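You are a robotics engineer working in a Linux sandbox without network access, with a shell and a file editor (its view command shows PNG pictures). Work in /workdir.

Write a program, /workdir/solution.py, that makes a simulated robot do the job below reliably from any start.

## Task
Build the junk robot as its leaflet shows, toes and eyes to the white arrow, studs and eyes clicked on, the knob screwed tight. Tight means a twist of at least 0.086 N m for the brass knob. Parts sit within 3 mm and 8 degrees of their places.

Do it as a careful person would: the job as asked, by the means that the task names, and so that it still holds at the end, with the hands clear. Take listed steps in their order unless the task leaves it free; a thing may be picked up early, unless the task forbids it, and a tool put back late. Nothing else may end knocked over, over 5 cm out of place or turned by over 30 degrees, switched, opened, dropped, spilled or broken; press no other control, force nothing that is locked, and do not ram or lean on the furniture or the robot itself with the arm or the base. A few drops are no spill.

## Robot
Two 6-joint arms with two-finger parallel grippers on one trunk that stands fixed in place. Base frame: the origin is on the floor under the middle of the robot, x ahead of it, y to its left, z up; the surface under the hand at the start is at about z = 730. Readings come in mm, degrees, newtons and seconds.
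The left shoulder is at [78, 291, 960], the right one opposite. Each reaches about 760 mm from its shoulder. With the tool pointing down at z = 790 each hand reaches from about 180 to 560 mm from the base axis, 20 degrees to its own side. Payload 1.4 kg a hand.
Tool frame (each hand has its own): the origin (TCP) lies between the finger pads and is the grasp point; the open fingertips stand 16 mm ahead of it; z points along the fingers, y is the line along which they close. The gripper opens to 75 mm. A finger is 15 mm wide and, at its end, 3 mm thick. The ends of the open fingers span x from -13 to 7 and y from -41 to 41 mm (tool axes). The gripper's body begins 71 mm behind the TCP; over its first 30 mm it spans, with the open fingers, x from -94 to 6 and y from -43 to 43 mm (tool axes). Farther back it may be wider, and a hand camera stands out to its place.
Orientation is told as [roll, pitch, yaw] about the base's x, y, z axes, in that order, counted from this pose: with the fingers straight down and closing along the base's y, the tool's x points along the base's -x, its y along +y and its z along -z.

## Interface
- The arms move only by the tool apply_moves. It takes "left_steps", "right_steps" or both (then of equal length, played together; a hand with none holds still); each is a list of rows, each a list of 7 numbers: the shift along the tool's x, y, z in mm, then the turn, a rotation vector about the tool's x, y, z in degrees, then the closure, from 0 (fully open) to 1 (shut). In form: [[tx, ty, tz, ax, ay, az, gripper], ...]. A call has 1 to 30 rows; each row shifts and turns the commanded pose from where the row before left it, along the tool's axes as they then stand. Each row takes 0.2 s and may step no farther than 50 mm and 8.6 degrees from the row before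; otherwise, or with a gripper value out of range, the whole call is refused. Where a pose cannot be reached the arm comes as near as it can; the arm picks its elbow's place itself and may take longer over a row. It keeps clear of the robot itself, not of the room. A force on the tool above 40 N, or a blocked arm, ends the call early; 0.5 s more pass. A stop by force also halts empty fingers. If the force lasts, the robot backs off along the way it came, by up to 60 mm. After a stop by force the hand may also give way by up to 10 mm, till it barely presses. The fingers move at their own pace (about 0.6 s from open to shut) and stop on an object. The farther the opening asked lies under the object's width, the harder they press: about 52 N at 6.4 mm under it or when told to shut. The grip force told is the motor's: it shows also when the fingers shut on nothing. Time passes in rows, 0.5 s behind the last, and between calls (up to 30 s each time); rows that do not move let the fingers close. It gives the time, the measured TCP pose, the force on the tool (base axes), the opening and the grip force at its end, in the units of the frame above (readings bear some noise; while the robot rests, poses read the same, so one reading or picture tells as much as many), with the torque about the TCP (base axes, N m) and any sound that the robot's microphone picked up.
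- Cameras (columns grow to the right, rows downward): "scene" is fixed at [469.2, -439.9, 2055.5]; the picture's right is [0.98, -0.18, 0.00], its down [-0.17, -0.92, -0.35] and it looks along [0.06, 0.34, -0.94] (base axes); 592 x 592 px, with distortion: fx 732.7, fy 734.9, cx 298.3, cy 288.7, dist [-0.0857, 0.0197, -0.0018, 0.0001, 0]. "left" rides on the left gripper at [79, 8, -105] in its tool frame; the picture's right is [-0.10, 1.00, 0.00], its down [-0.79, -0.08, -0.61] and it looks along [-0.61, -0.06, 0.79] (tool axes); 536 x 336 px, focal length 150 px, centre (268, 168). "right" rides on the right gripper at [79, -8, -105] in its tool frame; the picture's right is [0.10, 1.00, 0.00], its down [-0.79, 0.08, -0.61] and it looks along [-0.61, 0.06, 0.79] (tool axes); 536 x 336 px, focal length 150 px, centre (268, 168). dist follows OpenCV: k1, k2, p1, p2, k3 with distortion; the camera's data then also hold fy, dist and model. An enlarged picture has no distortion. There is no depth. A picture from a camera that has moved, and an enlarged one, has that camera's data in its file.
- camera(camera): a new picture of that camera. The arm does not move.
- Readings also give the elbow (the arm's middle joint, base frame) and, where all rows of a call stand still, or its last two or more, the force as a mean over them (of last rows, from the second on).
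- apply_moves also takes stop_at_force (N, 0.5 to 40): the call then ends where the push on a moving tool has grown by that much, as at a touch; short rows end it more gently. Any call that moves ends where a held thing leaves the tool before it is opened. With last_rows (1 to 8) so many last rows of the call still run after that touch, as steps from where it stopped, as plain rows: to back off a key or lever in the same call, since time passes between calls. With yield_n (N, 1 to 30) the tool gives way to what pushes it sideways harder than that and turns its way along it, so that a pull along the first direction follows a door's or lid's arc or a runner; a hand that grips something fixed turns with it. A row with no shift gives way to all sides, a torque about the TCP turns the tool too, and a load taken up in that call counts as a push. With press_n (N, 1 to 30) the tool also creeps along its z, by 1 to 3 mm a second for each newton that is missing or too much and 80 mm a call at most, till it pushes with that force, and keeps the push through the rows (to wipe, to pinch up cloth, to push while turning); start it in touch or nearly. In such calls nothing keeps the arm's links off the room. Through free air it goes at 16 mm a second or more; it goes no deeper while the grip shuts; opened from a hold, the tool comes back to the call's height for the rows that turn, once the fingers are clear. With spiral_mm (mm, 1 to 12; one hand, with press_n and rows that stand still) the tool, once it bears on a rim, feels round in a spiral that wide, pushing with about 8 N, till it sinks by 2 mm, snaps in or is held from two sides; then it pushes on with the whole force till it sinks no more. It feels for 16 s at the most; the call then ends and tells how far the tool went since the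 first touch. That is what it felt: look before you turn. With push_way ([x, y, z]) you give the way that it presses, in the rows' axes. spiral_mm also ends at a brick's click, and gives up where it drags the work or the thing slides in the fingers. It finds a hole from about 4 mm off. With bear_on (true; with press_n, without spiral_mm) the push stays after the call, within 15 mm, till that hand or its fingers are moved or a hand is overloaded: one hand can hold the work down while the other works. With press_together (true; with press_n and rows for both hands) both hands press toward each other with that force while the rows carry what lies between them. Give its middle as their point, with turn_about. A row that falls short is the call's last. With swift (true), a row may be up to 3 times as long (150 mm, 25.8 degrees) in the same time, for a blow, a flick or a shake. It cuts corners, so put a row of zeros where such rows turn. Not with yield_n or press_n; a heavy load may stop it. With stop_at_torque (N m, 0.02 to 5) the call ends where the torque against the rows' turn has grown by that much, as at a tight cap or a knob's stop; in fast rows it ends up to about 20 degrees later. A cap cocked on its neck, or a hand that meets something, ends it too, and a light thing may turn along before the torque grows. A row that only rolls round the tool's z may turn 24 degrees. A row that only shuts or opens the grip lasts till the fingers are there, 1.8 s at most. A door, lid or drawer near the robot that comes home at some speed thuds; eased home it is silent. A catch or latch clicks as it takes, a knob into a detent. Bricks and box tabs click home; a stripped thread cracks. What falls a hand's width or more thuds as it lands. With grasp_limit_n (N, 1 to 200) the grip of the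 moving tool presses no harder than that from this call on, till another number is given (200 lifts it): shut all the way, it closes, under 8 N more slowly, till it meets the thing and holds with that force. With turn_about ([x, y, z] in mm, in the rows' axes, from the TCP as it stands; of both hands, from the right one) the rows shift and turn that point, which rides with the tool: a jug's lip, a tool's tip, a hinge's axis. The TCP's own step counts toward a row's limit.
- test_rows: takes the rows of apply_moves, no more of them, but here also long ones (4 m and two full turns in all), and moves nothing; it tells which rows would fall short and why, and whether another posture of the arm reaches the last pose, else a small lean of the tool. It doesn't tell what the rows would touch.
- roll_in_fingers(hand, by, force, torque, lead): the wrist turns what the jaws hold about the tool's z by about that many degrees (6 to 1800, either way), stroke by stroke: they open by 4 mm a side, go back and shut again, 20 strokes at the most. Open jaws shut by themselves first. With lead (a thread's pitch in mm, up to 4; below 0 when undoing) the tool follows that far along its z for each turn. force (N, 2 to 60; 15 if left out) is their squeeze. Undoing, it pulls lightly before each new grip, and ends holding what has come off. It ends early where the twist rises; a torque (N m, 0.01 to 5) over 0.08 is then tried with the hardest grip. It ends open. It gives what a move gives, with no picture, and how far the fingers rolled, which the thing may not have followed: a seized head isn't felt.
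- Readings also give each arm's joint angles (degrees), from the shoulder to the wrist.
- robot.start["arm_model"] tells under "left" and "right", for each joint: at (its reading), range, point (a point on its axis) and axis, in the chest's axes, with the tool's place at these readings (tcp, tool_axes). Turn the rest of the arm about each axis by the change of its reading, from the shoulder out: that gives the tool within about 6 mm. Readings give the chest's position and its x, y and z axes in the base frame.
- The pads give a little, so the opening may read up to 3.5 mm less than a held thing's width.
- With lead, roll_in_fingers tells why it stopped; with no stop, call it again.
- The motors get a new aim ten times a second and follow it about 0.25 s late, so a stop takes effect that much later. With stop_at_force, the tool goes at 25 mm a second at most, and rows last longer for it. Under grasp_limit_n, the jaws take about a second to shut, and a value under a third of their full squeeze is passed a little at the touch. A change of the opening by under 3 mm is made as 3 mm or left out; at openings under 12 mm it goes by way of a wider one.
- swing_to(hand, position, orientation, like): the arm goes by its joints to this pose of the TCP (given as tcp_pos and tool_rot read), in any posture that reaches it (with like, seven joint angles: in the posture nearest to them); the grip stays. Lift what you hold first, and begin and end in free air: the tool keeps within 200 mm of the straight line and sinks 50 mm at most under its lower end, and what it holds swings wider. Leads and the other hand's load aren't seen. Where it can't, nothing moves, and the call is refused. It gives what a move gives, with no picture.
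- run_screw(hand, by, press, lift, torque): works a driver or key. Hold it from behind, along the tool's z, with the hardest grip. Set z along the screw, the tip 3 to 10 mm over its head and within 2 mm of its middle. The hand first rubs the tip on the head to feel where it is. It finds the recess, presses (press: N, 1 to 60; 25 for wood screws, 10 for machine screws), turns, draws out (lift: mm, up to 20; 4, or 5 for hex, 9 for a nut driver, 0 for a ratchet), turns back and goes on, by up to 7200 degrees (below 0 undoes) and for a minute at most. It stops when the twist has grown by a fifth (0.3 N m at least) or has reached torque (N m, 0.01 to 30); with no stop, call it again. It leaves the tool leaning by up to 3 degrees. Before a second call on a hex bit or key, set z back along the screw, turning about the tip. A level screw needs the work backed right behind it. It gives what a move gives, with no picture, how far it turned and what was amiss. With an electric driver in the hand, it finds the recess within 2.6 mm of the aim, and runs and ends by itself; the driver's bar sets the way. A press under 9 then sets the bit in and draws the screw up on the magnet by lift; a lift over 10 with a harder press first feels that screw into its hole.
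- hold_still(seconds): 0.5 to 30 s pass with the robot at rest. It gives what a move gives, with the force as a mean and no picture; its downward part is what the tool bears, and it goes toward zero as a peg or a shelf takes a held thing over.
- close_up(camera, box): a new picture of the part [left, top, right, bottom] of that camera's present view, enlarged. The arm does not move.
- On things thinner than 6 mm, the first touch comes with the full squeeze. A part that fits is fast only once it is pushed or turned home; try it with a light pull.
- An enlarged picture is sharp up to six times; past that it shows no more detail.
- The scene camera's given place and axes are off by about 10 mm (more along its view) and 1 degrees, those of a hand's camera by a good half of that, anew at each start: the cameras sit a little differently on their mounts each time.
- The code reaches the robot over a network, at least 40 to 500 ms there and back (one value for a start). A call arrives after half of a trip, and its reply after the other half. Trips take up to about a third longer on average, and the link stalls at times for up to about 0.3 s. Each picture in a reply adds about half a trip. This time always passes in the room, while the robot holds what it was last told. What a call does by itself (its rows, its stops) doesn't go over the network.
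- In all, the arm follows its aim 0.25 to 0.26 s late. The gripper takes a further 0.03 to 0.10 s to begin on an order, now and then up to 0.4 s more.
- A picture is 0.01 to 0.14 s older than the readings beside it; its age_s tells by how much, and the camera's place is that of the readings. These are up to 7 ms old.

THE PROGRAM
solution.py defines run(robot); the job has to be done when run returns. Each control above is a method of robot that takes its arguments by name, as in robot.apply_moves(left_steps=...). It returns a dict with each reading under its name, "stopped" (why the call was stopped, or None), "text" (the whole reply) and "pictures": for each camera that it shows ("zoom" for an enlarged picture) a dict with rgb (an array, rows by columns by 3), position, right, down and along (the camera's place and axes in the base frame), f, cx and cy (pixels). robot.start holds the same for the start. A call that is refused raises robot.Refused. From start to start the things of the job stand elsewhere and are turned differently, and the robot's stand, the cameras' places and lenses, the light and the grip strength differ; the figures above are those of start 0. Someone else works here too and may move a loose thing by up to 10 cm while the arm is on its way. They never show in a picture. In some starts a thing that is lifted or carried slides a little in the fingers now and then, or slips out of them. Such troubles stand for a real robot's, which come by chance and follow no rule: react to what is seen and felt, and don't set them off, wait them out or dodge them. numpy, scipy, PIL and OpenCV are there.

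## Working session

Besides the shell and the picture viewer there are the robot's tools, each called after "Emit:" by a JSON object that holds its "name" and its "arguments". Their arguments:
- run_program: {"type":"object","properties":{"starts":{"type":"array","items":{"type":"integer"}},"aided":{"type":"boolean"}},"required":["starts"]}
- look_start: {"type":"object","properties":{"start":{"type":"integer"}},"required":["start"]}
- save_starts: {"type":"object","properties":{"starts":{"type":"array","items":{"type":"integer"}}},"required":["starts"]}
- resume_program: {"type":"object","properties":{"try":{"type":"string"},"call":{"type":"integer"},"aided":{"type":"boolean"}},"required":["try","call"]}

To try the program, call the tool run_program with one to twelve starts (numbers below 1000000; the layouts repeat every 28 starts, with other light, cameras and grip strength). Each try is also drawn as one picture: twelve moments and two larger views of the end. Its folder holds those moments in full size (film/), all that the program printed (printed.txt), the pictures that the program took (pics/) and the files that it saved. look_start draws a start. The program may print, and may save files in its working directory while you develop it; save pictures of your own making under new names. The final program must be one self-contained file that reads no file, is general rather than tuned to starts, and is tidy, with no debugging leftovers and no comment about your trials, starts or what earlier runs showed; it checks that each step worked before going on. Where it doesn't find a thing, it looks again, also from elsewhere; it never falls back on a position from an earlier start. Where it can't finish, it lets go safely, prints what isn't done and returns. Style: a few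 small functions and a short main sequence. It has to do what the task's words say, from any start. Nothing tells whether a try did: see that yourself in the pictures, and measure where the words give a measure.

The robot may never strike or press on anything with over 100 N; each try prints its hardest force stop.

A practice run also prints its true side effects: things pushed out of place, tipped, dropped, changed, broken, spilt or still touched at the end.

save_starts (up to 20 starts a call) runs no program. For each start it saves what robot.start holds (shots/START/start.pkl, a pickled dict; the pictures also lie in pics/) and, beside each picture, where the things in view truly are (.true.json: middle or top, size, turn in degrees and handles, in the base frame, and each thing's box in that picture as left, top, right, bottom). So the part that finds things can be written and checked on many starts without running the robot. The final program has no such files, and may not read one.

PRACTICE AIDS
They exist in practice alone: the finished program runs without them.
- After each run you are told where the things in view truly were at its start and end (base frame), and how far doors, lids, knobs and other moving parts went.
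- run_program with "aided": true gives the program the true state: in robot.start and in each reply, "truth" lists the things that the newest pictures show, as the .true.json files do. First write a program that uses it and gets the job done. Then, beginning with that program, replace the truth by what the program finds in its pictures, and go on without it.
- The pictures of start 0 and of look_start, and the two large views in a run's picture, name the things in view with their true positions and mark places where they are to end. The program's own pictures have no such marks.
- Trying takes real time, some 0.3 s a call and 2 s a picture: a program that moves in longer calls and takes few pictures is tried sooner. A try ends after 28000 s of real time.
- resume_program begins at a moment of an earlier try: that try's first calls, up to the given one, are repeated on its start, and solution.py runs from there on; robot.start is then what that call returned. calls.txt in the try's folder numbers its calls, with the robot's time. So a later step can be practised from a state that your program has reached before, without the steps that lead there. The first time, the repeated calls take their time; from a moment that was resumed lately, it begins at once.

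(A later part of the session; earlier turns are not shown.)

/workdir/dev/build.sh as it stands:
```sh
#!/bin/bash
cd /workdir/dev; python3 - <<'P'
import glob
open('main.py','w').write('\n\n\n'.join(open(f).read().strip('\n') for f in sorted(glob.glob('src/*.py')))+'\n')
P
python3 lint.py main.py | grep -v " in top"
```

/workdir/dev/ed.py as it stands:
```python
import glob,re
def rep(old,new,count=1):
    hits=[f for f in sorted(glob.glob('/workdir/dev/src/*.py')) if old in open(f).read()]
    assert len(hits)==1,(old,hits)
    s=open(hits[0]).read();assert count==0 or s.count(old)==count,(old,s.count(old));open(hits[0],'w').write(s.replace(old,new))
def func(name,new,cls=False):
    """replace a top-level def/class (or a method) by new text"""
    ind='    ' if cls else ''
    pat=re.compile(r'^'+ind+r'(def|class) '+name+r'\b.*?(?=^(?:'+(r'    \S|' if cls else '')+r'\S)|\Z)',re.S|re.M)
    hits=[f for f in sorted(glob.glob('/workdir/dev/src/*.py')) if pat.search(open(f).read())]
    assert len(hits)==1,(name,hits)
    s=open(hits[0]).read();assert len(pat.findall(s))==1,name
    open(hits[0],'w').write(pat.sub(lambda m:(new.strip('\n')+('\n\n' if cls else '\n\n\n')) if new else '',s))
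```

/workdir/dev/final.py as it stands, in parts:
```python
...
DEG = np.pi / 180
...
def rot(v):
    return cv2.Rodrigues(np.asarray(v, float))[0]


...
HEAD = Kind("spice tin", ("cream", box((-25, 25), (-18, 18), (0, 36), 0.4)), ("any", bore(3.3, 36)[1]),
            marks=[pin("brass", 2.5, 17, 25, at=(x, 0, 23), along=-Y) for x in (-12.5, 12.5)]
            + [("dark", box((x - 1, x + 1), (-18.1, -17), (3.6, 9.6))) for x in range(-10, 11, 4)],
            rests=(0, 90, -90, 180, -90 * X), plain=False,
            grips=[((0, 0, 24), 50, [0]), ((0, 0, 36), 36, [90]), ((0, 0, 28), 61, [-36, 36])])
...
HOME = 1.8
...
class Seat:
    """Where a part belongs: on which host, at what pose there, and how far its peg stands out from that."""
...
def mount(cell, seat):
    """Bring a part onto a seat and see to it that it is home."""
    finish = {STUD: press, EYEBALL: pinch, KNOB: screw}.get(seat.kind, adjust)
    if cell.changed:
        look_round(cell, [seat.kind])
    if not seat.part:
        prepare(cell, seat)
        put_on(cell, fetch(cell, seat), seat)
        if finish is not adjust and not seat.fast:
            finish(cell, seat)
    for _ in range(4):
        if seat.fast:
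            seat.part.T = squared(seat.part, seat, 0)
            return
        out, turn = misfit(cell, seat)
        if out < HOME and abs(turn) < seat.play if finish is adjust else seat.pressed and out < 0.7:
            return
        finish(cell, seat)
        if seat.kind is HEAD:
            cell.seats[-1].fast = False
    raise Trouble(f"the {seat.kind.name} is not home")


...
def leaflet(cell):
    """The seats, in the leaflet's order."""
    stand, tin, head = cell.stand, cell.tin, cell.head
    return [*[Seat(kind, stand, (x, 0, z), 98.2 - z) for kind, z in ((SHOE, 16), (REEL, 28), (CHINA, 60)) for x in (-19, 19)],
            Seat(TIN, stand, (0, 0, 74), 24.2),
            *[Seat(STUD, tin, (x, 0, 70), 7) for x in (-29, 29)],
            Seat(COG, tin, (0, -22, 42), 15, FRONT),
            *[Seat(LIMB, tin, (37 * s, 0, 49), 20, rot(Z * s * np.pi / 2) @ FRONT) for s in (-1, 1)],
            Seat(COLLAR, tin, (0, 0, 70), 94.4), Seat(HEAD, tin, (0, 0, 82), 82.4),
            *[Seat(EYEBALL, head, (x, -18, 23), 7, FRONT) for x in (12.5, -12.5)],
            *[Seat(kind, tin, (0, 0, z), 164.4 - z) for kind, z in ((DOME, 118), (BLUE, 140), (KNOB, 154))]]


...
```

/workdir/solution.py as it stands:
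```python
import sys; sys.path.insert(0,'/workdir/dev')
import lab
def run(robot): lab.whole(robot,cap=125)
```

View /tmp/m.png

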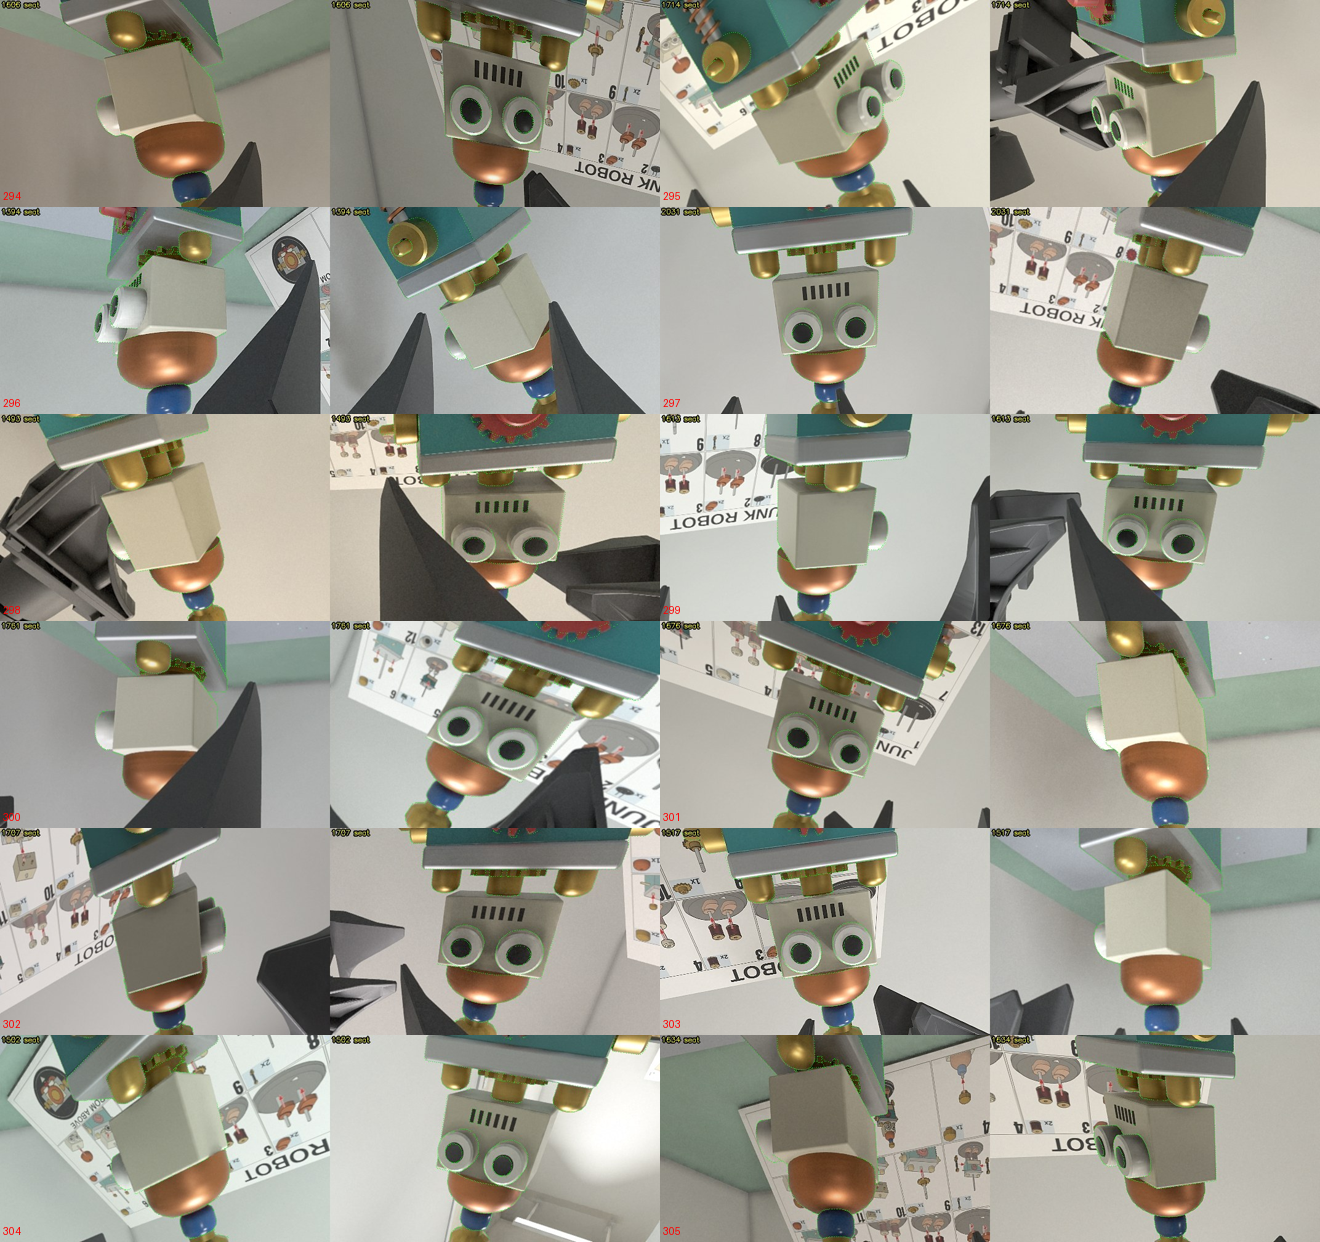

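```bash
cd /workdir/dev; python3 - <<'E'
import glob,re
for f in sorted(glob.glob('/workdir/runs/04[025]_start*/log.txt')):
    o={0:[],1:[],13:[]};si=None
    for l in open(f):
        if '==== seat' in l:
            si=int(l.split()[3])
            if si in o and o[si]: o[si].append('|')
            if si==18 and 'K' not in o[13]: o[13].append('K')
        elif si in o and '  seat' in l:
            v=re.findall(r'-?\d+\.?\d*',l.split('seat')[1]);o[si].append('%.1f'%float(v[-1]))
    print(f.split('/')[-2][4:],'head',' '.join(o[13]).ljust(60),'shoes',' '.join(o[0]),'/',' '.join(o[1]))
E
```

```text
start178 head 0.4 | 0.1 K | -0.9 | -0.9                                    shoes 0.2 / 1.1
start186 head -0.4 | -0.3 K | -1.5 | -1.5                                  shoes 0.9 / -0.3
start187 head 0.2 | 1.6 K | 0.2 | 0.3                                      shoes 0.4 / 0.3
start188 head 0.1 | -3.0 K | -2.1 | -2.1                                   shoes 0.3 / 1.3
start190 head 0.0 | 10.2 0.8 K | 0.4 | 0.5                                 shoes -2.3 / 0.5
start192 head 0.1 | 16.9 0.8 K | -0.1 | -0.5                               shoes -0.4 / 1.2
start193 head -0.5 | -0.2 K | -0.4 | -0.4                                  shoes 0.2 / -1.0
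start197 head 0.2 | -9.3 -0.3 K | -0.5 | -0.7                              shoes -0.9 / -0.3
start200 head 0.5 | 2.2 K | 1.9 | 1.5                                      shoes 0.8 / 0.1
start204 head 0.6 | -0.9 K | -1.2 | -1.2                                   shoes -0.5 / 1.7
start212 head -0.9 | 1.1 K | 0.3 | 0.1                                     shoes 0.1 / -0.1
start224 head 0.1 | 4.9 -0.9 K | -0.4 | -0.6                               shoes -0.9 / 0.5
start226 head 0.4 | -2.1 K | -2.9 | -2.9                                   shoes 1.2 / 0.9
start227 head -0.1 | 5.5 0.5 K | -5.0 | -0.6                               shoes -0.4 / 0.3
start228 head -0.2 | 8.1 0.1 K | 0.0 | 0.2                                 shoes 0.1 / 0.1
start229 head -0.5 | -0.3 K | -1.0 | -1.0                                  shoes -1.9 / -0.3
start230 head 0.4 | 14.3 -0.1 K | -1.9 | -0.9                              shoes -0.1 / -0.2
start231 head 0.3 | 3.0 K | 1.8 | 1.6                                      shoes 0.9 / 1.7
start233 head                                                              shoes  / 
start235 head 0.6 | 7.8 0.8 K | -0.8 | -0.6                                shoes 1.2 / 0.5
start236 head 0.3 | 5.5 0.4 K | -0.1 | 0.0                                 shoes 1.4 / -0.1
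start237 head 0.9 | -4.8 0.3 K | 0.3 | 0.4                                 shoes -0.6 / 1.3
start264 head 0.6 | 17.4 1.1 K | 0.9 | 0.4                                 shoes -1.2 / 0.0
start294 head 0.1 | -4.5 K | -5.4 -4.8 | -5.4                              shoes 0.1 / 0.1
start295 head 0.1 | 2.0 K | 2.6 | 2.0                                      shoes -1.2 / -4.4
start296 head -0.1 | -7.3 -0.3 K | -0.8 | -1.1                             shoes 0.9 / 1.5
start297 head 0.1 | 6.1 0.0 K | -1.6 | -0.3                                shoes 0.6 / -0.2
start298 head 0.3 | 3.0 K | 2.6 | 2.7                                      shoes -0.7 / -2.2
start299 head -0.2 | 1.2 K | 0.6 | 0.8                                     shoes 0.1 / 0.6
start300 head 1.3 | 1.0 K | 0.4 | 0.4                                      shoes -0.5 / 2.3
start301 head 0.5 | -1.2 K | -1.9 | -1.9                                   shoes -0.6 / 0.4
start302 head -0.2 | 3.5 K | 2.8 | 2.9                                     shoes 4.3 / 1.2
start303 head -0.4 | 4.1 K | 3.5 | 3.2                                     shoes -0.2 / 0.8
start304 head 0.4 | -12.8 -0.5 K | -0.7 | -0.7                             shoes 0.4 / 1.2
start305 head -0.8 | -1.9 K | -2.6 | -1.9                                  shoes -1.0 / -0.6
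```

```bash
cd /workdir; grep -l "crack" runs/*/log.txt runs/*/printed.txt 2>/dev/null | head; cd dev; python3 - <<'E'
import glob,re,numpy as np
for f in sorted(glob.glob('/workdir/runs/04[025]_start*/log.txt')):
    S=[l.split() for l in open(f) if '  stroke' in l]
    if not S: continue
    light=[float(s[-1]) for s in S if s[2]=='8'];firm=[float(s[-1]) for s in S if s[2]!='8']
    print(f.split('/')[-2][4:],len(light),'light med %.2f'%np.median(light),'last',light[-3:],'firm %.2f'%np.mean(firm),len(firm),'turn',S[0][3])
E
```

```text
start178 19 light med 0.02 last [0.06, 0.06, 0.07] firm 0.17 2 turn -130.05
start186 19 light med 0.02 last [0.05, 0.05, 0.06] firm 0.13 3 turn -129.8
start187 18 light med 0.03 last [0.08, 0.04, 0.04] firm 0.21 2 turn -129.79
start188 20 light med 0.02 last [0.02, 0.03, 0.05] firm 0.15 2 turn -130.04
start190 19 light med 0.00 last [-0.01, -0.02, 0.0] firm 0.18 2 turn -122.44
start192 23 light med 0.02 last [0.03, 0.08, 0.06] firm 0.14 8 turn -129.63
start193 20 light med 0.00 last [0.01, 0.07, 0.05] firm 0.18 2 turn -122.2
start197 18 light med 0.01 last [0.01, 0.06, 0.05] firm 0.19 2 turn -129.74
start200 19 light med 0.01 last [0.0, 0.06, 0.08] firm 0.15 2 turn -122.16
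start204 19 light med 0.02 last [0.05, 0.07, 0.04] firm 0.14 5 turn -129.54
start212 18 light med 0.02 last [0.02, 0.1, 0.08] firm 0.23 2 turn -130.06
start224 20 light med 0.00 last [0.05, 0.07, 0.01] firm 0.18 2 turn -121.91
start226 19 light med 0.01 last [0.03, 0.08, 0.07] firm 0.21 2 turn -122.51
start227 19 light med 0.02 last [0.02, 0.04, 0.05] firm 0.11 5 turn -130.0
start228 21 light med 0.02 last [0.07, 0.08, 0.0] firm 0.17 2 turn -122.47
start229 20 light med 0.00 last [0.05, 0.0, 0.0] firm 0.18 2 turn -122.43
start230 20 light med 0.01 last [0.01, -0.01, 0.0] firm 0.13 7 turn -122.11
start231 18 light med 0.02 last [0.0, 0.05, -0.02] firm 0.28 2 turn -129.49
start235 18 light med 0.01 last [0.01, 0.01, 0.0] firm 0.14 2 turn -129.84
start236 19 light med 0.02 last [0.14, 0.04, 0.05] firm 0.16 2 turn -129.71
start237 18 light med 0.01 last [0.03, 0.1, 0.07] firm 0.18 2 turn -129.73
start264 19 light med 0.02 last [0.11, 0.02, 0.07] firm 0.21 2 turn -129.6
start294 26 light med 0.01 last [0.06, 0.01, 0.04] firm 0.13 18 turn -122.23
start295 19 light med 0.01 last [0.0, 0.05, 0.0] firm 0.16 2 turn -122.4
start296 18 light med 0.01 last [0.01, 0.06, 0.0] firm 0.17 2 turn -129.56
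start297 19 light med 0.00 last [0.04, 0.07, 0.11] firm 0.14 2 turn -130.06
start298 19 light med 0.02 last [0.02, 0.07, 0.06] firm 0.15 2 turn -129.62
start299 20 light med 0.00 last [0.02, 0.0, 0.0] firm 0.16 2 turn -122.65
start300 21 light med 0.02 last [0.09, 0.07, 0.06] firm 0.10 15 turn -129.7
start301 18 light med 0.02 last [0.03, 0.05, 0.02] firm 0.20 2 turn -129.68
start302 19 light med 0.01 last [-0.03, -0.03, 0.08] firm 0.25 2 turn -122.43
start303 18 light med 0.01 last [0.03, 0.1, 0.06] firm 0.15 2 turn -129.83
start304 18 light med 0.01 last [0.01, 0.11, 0.07] firm 0.14 2 turn -129.68
start305 20 light med 0.01 last [0.1, 0.09, 0.12] firm 0.14 2 turn -122.3
```

```bash
cd /workdir/dev; cat > e_.py <<'E'
from ed import *
rep('''        if out < HOME and abs(turn) < seat.play if finish is adjust else seat.pressed and out < 0.7:
''','''        play = seat.play - 2 * DEG * (seat.kind is HEAD and not cell.seats[-1].part)  # under the knob it hardly turns any more
        if out < HOME and abs(turn) < play if finish is adjust else seat.pressed and out < 0.7:
''')
rep('''Seat(HEAD, tin, (0, 0, 82), 82.4),''','''Seat(HEAD, tin, (0, 0, 82), 82.4, rot(Z * DEG)),''')
rep('''    """The seats, in the leaflet's order."""''','''    """The seats, in the leaflet's order. The head is set a degree against the way in which the knob drags it."""''')
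E
python3 e_.py; bash build.sh; python3 finalize.py; wc -l final.py; awk 'length>130' final.py | wc -l; grep -n -E "log\(|snap\(|open\(|pickle|truth|start [0-9]|print\(" final.py; sed -n 1,60p final.py; (timeout 250 python3 smoke.py 7 12 14 2>&1 | tail -4 | cut -c1-140)
```

```text
2631 lines; longest 130 ; over 130: 0
2630 final.py
0
398:    red, green, blue = np.moveaxis(np.log(rgb + 12), -1, 0)
399:    return red - green, blue - green, (red + green + blue) / 3 - np.float32(np.log(140))
2605:            print(f"Trying again: {trouble}")
2626:        print("The junk robot is built.")
2628:        print(f"Giving up ({trouble}). Not done:", ", ".join(seat.kind.name for seat in cell.seats if seat in steps))
"""Build the junk robot. Lengths are in mm, angles in radians, poses are 4 x 4 matrices."""
from contextlib import suppress
from copy import copy
from functools import cache

import cv2
import numpy as np
from scipy.linalg import block_diag
from scipy.spatial import ConvexHull
from scipy.spatial.transform import Rotation

DEG = np.pi / 180
X, Y, Z = EYE = np.eye(3)
DOWN = np.diag([-1.0, 1.0, -1.0])
RANDOM = np.random.default_rng(0)


class Trouble(Exception):
    """A step did not work out."""


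class Blocked(Trouble):
    """An arm cannot go where it should."""


# ---------------------------------------------------------------- geometry

def norm(v):
    return np.sqrt(np.square(v).sum(-1))


def unit(v):
    return v / (norm(v)[..., None] + 1e-12)


def rot(v):
    return cv2.Rodrigues(np.asarray(v, float))[0]


def rotvec(R):
    return Rotation.from_matrix(R).as_rotvec()


def pose(R=EYE, p=(0, 0, 0)):
    T = np.eye(4)
    T[:3, :3], T[:3, 3] = R, p
    return T


def shift(p):
    return pose(EYE, p)


def inv(T):
    return pose(T[:3, :3].T, -T[:3, 3] @ T[:3, :3])


def rigid(T):
    """T without the rounding errors that products heap up."""
    R = T[:3, :3]
#102   trim 0 [ 0.26 -0.23 -0.97]
#109   seat 0.88 [0. 0. 0.] [0. 0. 0.]
269
smoke ok
```

```bash
cd /workdir/dev; cat finalize.py; grep -n "#" final.py | cut -c1-170; tail -75 final.py
```

```text
"""main.py -> final.py: without the logging, and checked for unused names"""
import ast,re,sys
src=open('/workdir/dev/main.py').read()
for old,new in (('bodies, start = [p for p in cell.built() if p.rides(part)], part.T','bodies = [p for p in cell.built() if p.rides(part)]'),
 ('        self.force = np.array(reply[self.side + "_contact_force"])\n',''),
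 ('    before, turn, bodies = part.T,','    before, turn, bodies = part.T,')):
    assert src.count(old)==1,old
    src=src.replace(old,new)
lines=src.split('\n');drop=set()
def is_log(e): return isinstance(e,ast.Call) and isinstance(e.func,ast.Name) and e.func.id in('log','snap')
for n in ast.walk(ast.parse(src)):
    if isinstance(n,ast.Expr) and (is_log(n.value) or isinstance(n.value,ast.IfExp) and is_log(n.value.body)):
        drop|=set(range(n.lineno-1,n.end_lineno))
        inner={c.func.id if isinstance(c.func,ast.Name) else getattr(c.func,'attr','') for c in ast.walk(n) if isinstance(c,ast.Call)}
        assert not inner&{'fit','keep_best','go','glide','play','call'},lines[n.lineno-1]
    if isinstance(n,ast.FunctionDef) and n.name in('log','snap'): drop|=set(range(n.lineno-1,n.end_lineno+2))
out='\n'.join(l for i,l in enumerate(lines) if i not in drop)
out=re.sub(r'\n{4,}','\n\n\n',out).rstrip('\n')+'\n'
open('/workdir/dev/final.py','w').write(out)
tree=ast.parse(out)
loads=[n.id for n in ast.walk(tree) if isinstance(n,ast.Name) and isinstance(n.ctx,ast.Load)]
attrs=[n.attr for n in ast.walk(tree) if isinstance(n,ast.Attribute) and isinstance(n.ctx,ast.Load)]
for f in ast.walk(tree):
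    if isinstance(f,ast.FunctionDef):
        used={n.id for n in ast.walk(f) if isinstance(n,ast.Name) and isinstance(n.ctx,ast.Load)}
        made={n.id for n in ast.walk(f) if isinstance(n,ast.Name) and isinstance(n.ctx,ast.Store)}|{a.arg for a in f.args.args}
        if made-used-{'_','self'}: print('unused in',f.name,made-used-{'_','self'})
    if isinstance(f,(ast.FunctionDef,ast.ClassDef)) and f.name not in loads+attrs+['run','__init__']: print('never used',f.name)
for n in ast.walk(tree):
    if isinstance(n,ast.Attribute) and isinstance(n.ctx,ast.Store) and n.attr not in attrs: print('attribute never read',n.attr,n.lineno)
for n in tree.body:
    if isinstance(n,ast.Assign):
        for t in ast.walk(n):
            if isinstance(t,ast.Name) and isinstance(t.ctx,ast.Store) and t.id not in loads: print('constant never used',t.id)
print(len(out.split('\n')),'lines; longest',max(map(len,out.split('\n'))),'; over 130:',sum(len(l)>130 for l in out.split('\n')))
26:# ---------------------------------------------------------------- geometry
100:# ---------------------------------------------------------------- shapes
235:# Red over green and blue over green (as logarithms, the board being neutral), their slack, least and most brightness.
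356:# ---------------------------------------------------------------- fitting shapes to pictures
560:# ---------------------------------------------------------------- the arms
851:# ---------------------------------------------------------------- the workplace
1101:# ---------------------------------------------------------------- finding things
1211:        elif body.shape is TIN:  # its peg mirrors the teal
1413:# ---------------------------------------------------------------- choosing grips
1523:    costs += seat.kind is SHOE and grip.width > 40  # held by its ends, a shoe turns as it is let go
1868:# ---------------------------------------------------------------- handling parts
2180:# ---------------------------------------------------------------- putting parts on
2535:        play = seat.play - 2 * DEG * (seat.kind is HEAD and not cell.seats[-1].part)  # under the knob it hardly turns any more
    for arm in cell.arms:
        if arm.opening == 0:
            arm.grip(0)
            if arm.held not in (None, cell.stand) and arm.gap < 2:
                arm.held.carrier = arm.held.local = arm.held = None
            if arm.held is cell.stand:
                let_go(cell, arm)
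            elif arm.held:
                set_down(cell, arm)
            else:
                arm.grip(arm.gap + 14)


def leaflet(cell):
    """The seats, in the leaflet's order. The head is set a degree against the way in which the knob drags it."""
    stand, tin, head = cell.stand, cell.tin, cell.head
    return [*[Seat(kind, stand, (x, 0, z), 98.2 - z) for kind, z in ((SHOE, 16), (REEL, 28), (CHINA, 60)) for x in (-19, 19)],
            Seat(TIN, stand, (0, 0, 74), 24.2),
            *[Seat(STUD, tin, (x, 0, 70), 7) for x in (-29, 29)],
            Seat(COG, tin, (0, -22, 42), 15, FRONT),
            *[Seat(LIMB, tin, (37 * s, 0, 49), 20, rot(Z * s * np.pi / 2) @ FRONT) for s in (-1, 1)],
            Seat(COLLAR, tin, (0, 0, 70), 94.4), Seat(HEAD, tin, (0, 0, 82), 82.4, rot(Z * DEG)),
            *[Seat(EYEBALL, head, (x, -18, 23), 7, FRONT) for x in (12.5, -12.5)],
            *[Seat(kind, tin, (0, 0, z), 164.4 - z) for kind, z in ((DOME, 118), (BLUE, 140), (KNOB, 154))]]


def get_ready(cell):
    """Find the board, learn how the cameras and the arms are off, and find the parts."""
    find_board(cell, cell.scene.data)
    for arm in cell.arms:
        arm.resync()
        measure_mount(arm)
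    persist(cell, align_scene)
    for arm in cell.arms:
        persist(cell, calibrate, arm)
    persist(cell, look_round, [part.shape for part in cell.parts])


def persist(cell, step, *arguments):
    """Try a step until it has worked, shunning the postures in which it failed."""
    for arm in cell.arms:
        arm.mishaps = []
    for _ in range(np.clip(cell.patience, 3, 12)):
        try:
            for arm in cell.arms:
                arm.resync()
            free_hands(cell)
            return step(cell, *arguments)
        except Exception as trouble:
            print(f"Trying again: {trouble}")
            cell.changed, cell.patience = True, cell.patience - 1
            for arm in cell.arms:
                arm.mishaps.append(arm.q)
    raise Trouble("too many mishaps")


def agenda(seats):
    """The seats in order; those whose parts may have shifted meanwhile come up again."""
    head, knob = next(seat for seat in seats if seat.kind is HEAD), seats[-1]
    return seats[:-3] + [head] + seats[-3:] + [head, knob] * 2 + [seat for seat in seats if seat.kind in (COG, LIMB)]


def run(robot):
    cell = Cell(robot)
    steps = agenda(cell.seats)
    try:
        get_ready(cell)
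        while steps:
            persist(cell, mount, steps[0])
            steps.pop(0)
        print("The junk robot is built.")
    except Trouble as trouble:
        print(f"Giving up ({trouble}). Not done:", ", ".join(seat.kind.name for seat in cell.seats if seat in steps))
    with suppress(Trouble):
        persist(cell, park)
```

```bash
cd /workdir/dev; wc -l final.py; cp final.py ../solution.py; [ -d src_046 ] || cp -r src src_046; python3 -m py_compile ../solution.py && echo ok; head -60 ../solution.py; tail -80 ../solution.py
```

```text
2630 final.py
ok
"""Build the junk robot. Lengths are in mm, angles in radians, poses are 4 x 4 matrices."""
from contextlib import suppress
from copy import copy
from functools import cache

import cv2
import numpy as np
from scipy.linalg import block_diag
from scipy.spatial import ConvexHull
from scipy.spatial.transform import Rotation

DEG = np.pi / 180
X, Y, Z = EYE = np.eye(3)
DOWN = np.diag([-1.0, 1.0, -1.0])
RANDOM = np.random.default_rng(0)


class Trouble(Exception):
    """A step did not work out."""


class Blocked(Trouble):
    """An arm cannot go where it should."""


# ---------------------------------------------------------------- geometry

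def norm(v):
    return np.sqrt(np.square(v).sum(-1))


def unit(v):
    return v / (norm(v)[..., None] + 1e-12)


def rot(v):
    return cv2.Rodrigues(np.asarray(v, float))[0]


def rotvec(R):
    return Rotation.from_matrix(R).as_rotvec()


def pose(R=EYE, p=(0, 0, 0)):
    T = np.eye(4)
    T[:3, :3], T[:3, 3] = R, p
    return T


def shift(p):
    return pose(EYE, p)


def inv(T):
    return pose(T[:3, :3].T, -T[:3, 3] @ T[:3, :3])


def rigid(T):
    """T without the rounding errors that products heap up."""
    R = T[:3, :3]
    raise Trouble(f"no free place for the {arm.held.shape.name}")


def free_hands(cell):
    """Let go safely of whatever the hands still hold."""
    for arm in cell.arms:
        if arm.opening == 0:
            arm.grip(0)
            if arm.held not in (None, cell.stand) and arm.gap < 2:
                arm.held.carrier = arm.held.local = arm.held = None
            if arm.held is cell.stand:
                let_go(cell, arm)
            elif arm.held:
                set_down(cell, arm)
            else:
                arm.grip(arm.gap + 14)


def leaflet(cell):
    """The seats, in the leaflet's order. The head is set a degree against the way in which the knob drags it."""
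    stand, tin, head = cell.stand, cell.tin, cell.head
    return [*[Seat(kind, stand, (x, 0, z), 98.2 - z) for kind, z in ((SHOE, 16), (REEL, 28), (CHINA, 60)) for x in (-19, 19)],
            Seat(TIN, stand, (0, 0, 74), 24.2),
            *[Seat(STUD, tin, (x, 0, 70), 7) for x in (-29, 29)],
            Seat(COG, tin, (0, -22, 42), 15, FRONT),
            *[Seat(LIMB, tin, (37 * s, 0, 49), 20, rot(Z * s * np.pi / 2) @ FRONT) for s in (-1, 1)],
            Seat(COLLAR, tin, (0, 0, 70), 94.4), Seat(HEAD, tin, (0, 0, 82), 82.4, rot(Z * DEG)),
            *[Seat(EYEBALL, head, (x, -18, 23), 7, FRONT) for x in (12.5, -12.5)],
            *[Seat(kind, tin, (0, 0, z), 164.4 - z) for kind, z in ((DOME, 118), (BLUE, 140), (KNOB, 154))]]


def get_ready(cell):
    """Find the board, learn how the cameras and the arms are off, and find the parts."""
    find_board(cell, cell.scene.data)
    for arm in cell.arms:
        arm.resync()
        measure_mount(arm)
    persist(cell, align_scene)
    for arm in cell.arms:
        persist(cell, calibrate, arm)
    persist(cell, look_round, [part.shape for part in cell.parts])


def persist(cell, step, *arguments):
    """Try a step until it has worked, shunning the postures in which it failed."""
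    for arm in cell.arms:
        arm.mishaps = []
    for _ in range(np.clip(cell.patience, 3, 12)):
        try:
            for arm in cell.arms:
                arm.resync()
            free_hands(cell)
            return step(cell, *arguments)
        except Exception as trouble:
            print(f"Trying again: {trouble}")
            cell.changed, cell.patience = True, cell.patience - 1
            for arm in cell.arms:
                arm.mishaps.append(arm.q)
    raise Trouble("too many mishaps")


def agenda(seats):
    """The seats in order; those whose parts may have shifted meanwhile come up again."""
    head, knob = next(seat for seat in seats if seat.kind is HEAD), seats[-1]
    return seats[:-3] + [head] + seats[-3:] + [head, knob] * 2 + [seat for seat in seats if seat.kind in (COG, LIMB)]


def run(robot):
    cell = Cell(robot)
    steps = agenda(cell.seats)
    try:
        get_ready(cell)
        while steps:
            persist(cell, mount, steps[0])
            steps.pop(0)
        print("The junk robot is built.")
    except Trouble as trouble:
        print(f"Giving up ({trouble}). Not done:", ", ".join(seat.kind.name for seat in cell.seats if seat in steps))
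    with suppress(Trouble):
        persist(cell, park)
```

```bash
cd /workdir; ls -d */ | tail -20; ls -la --time-style=full-iso tries 2>/dev/null | tail -30
```

```text
__pycache__/
dev/
pics/
runs/
shots/
start0/
tmp/
```

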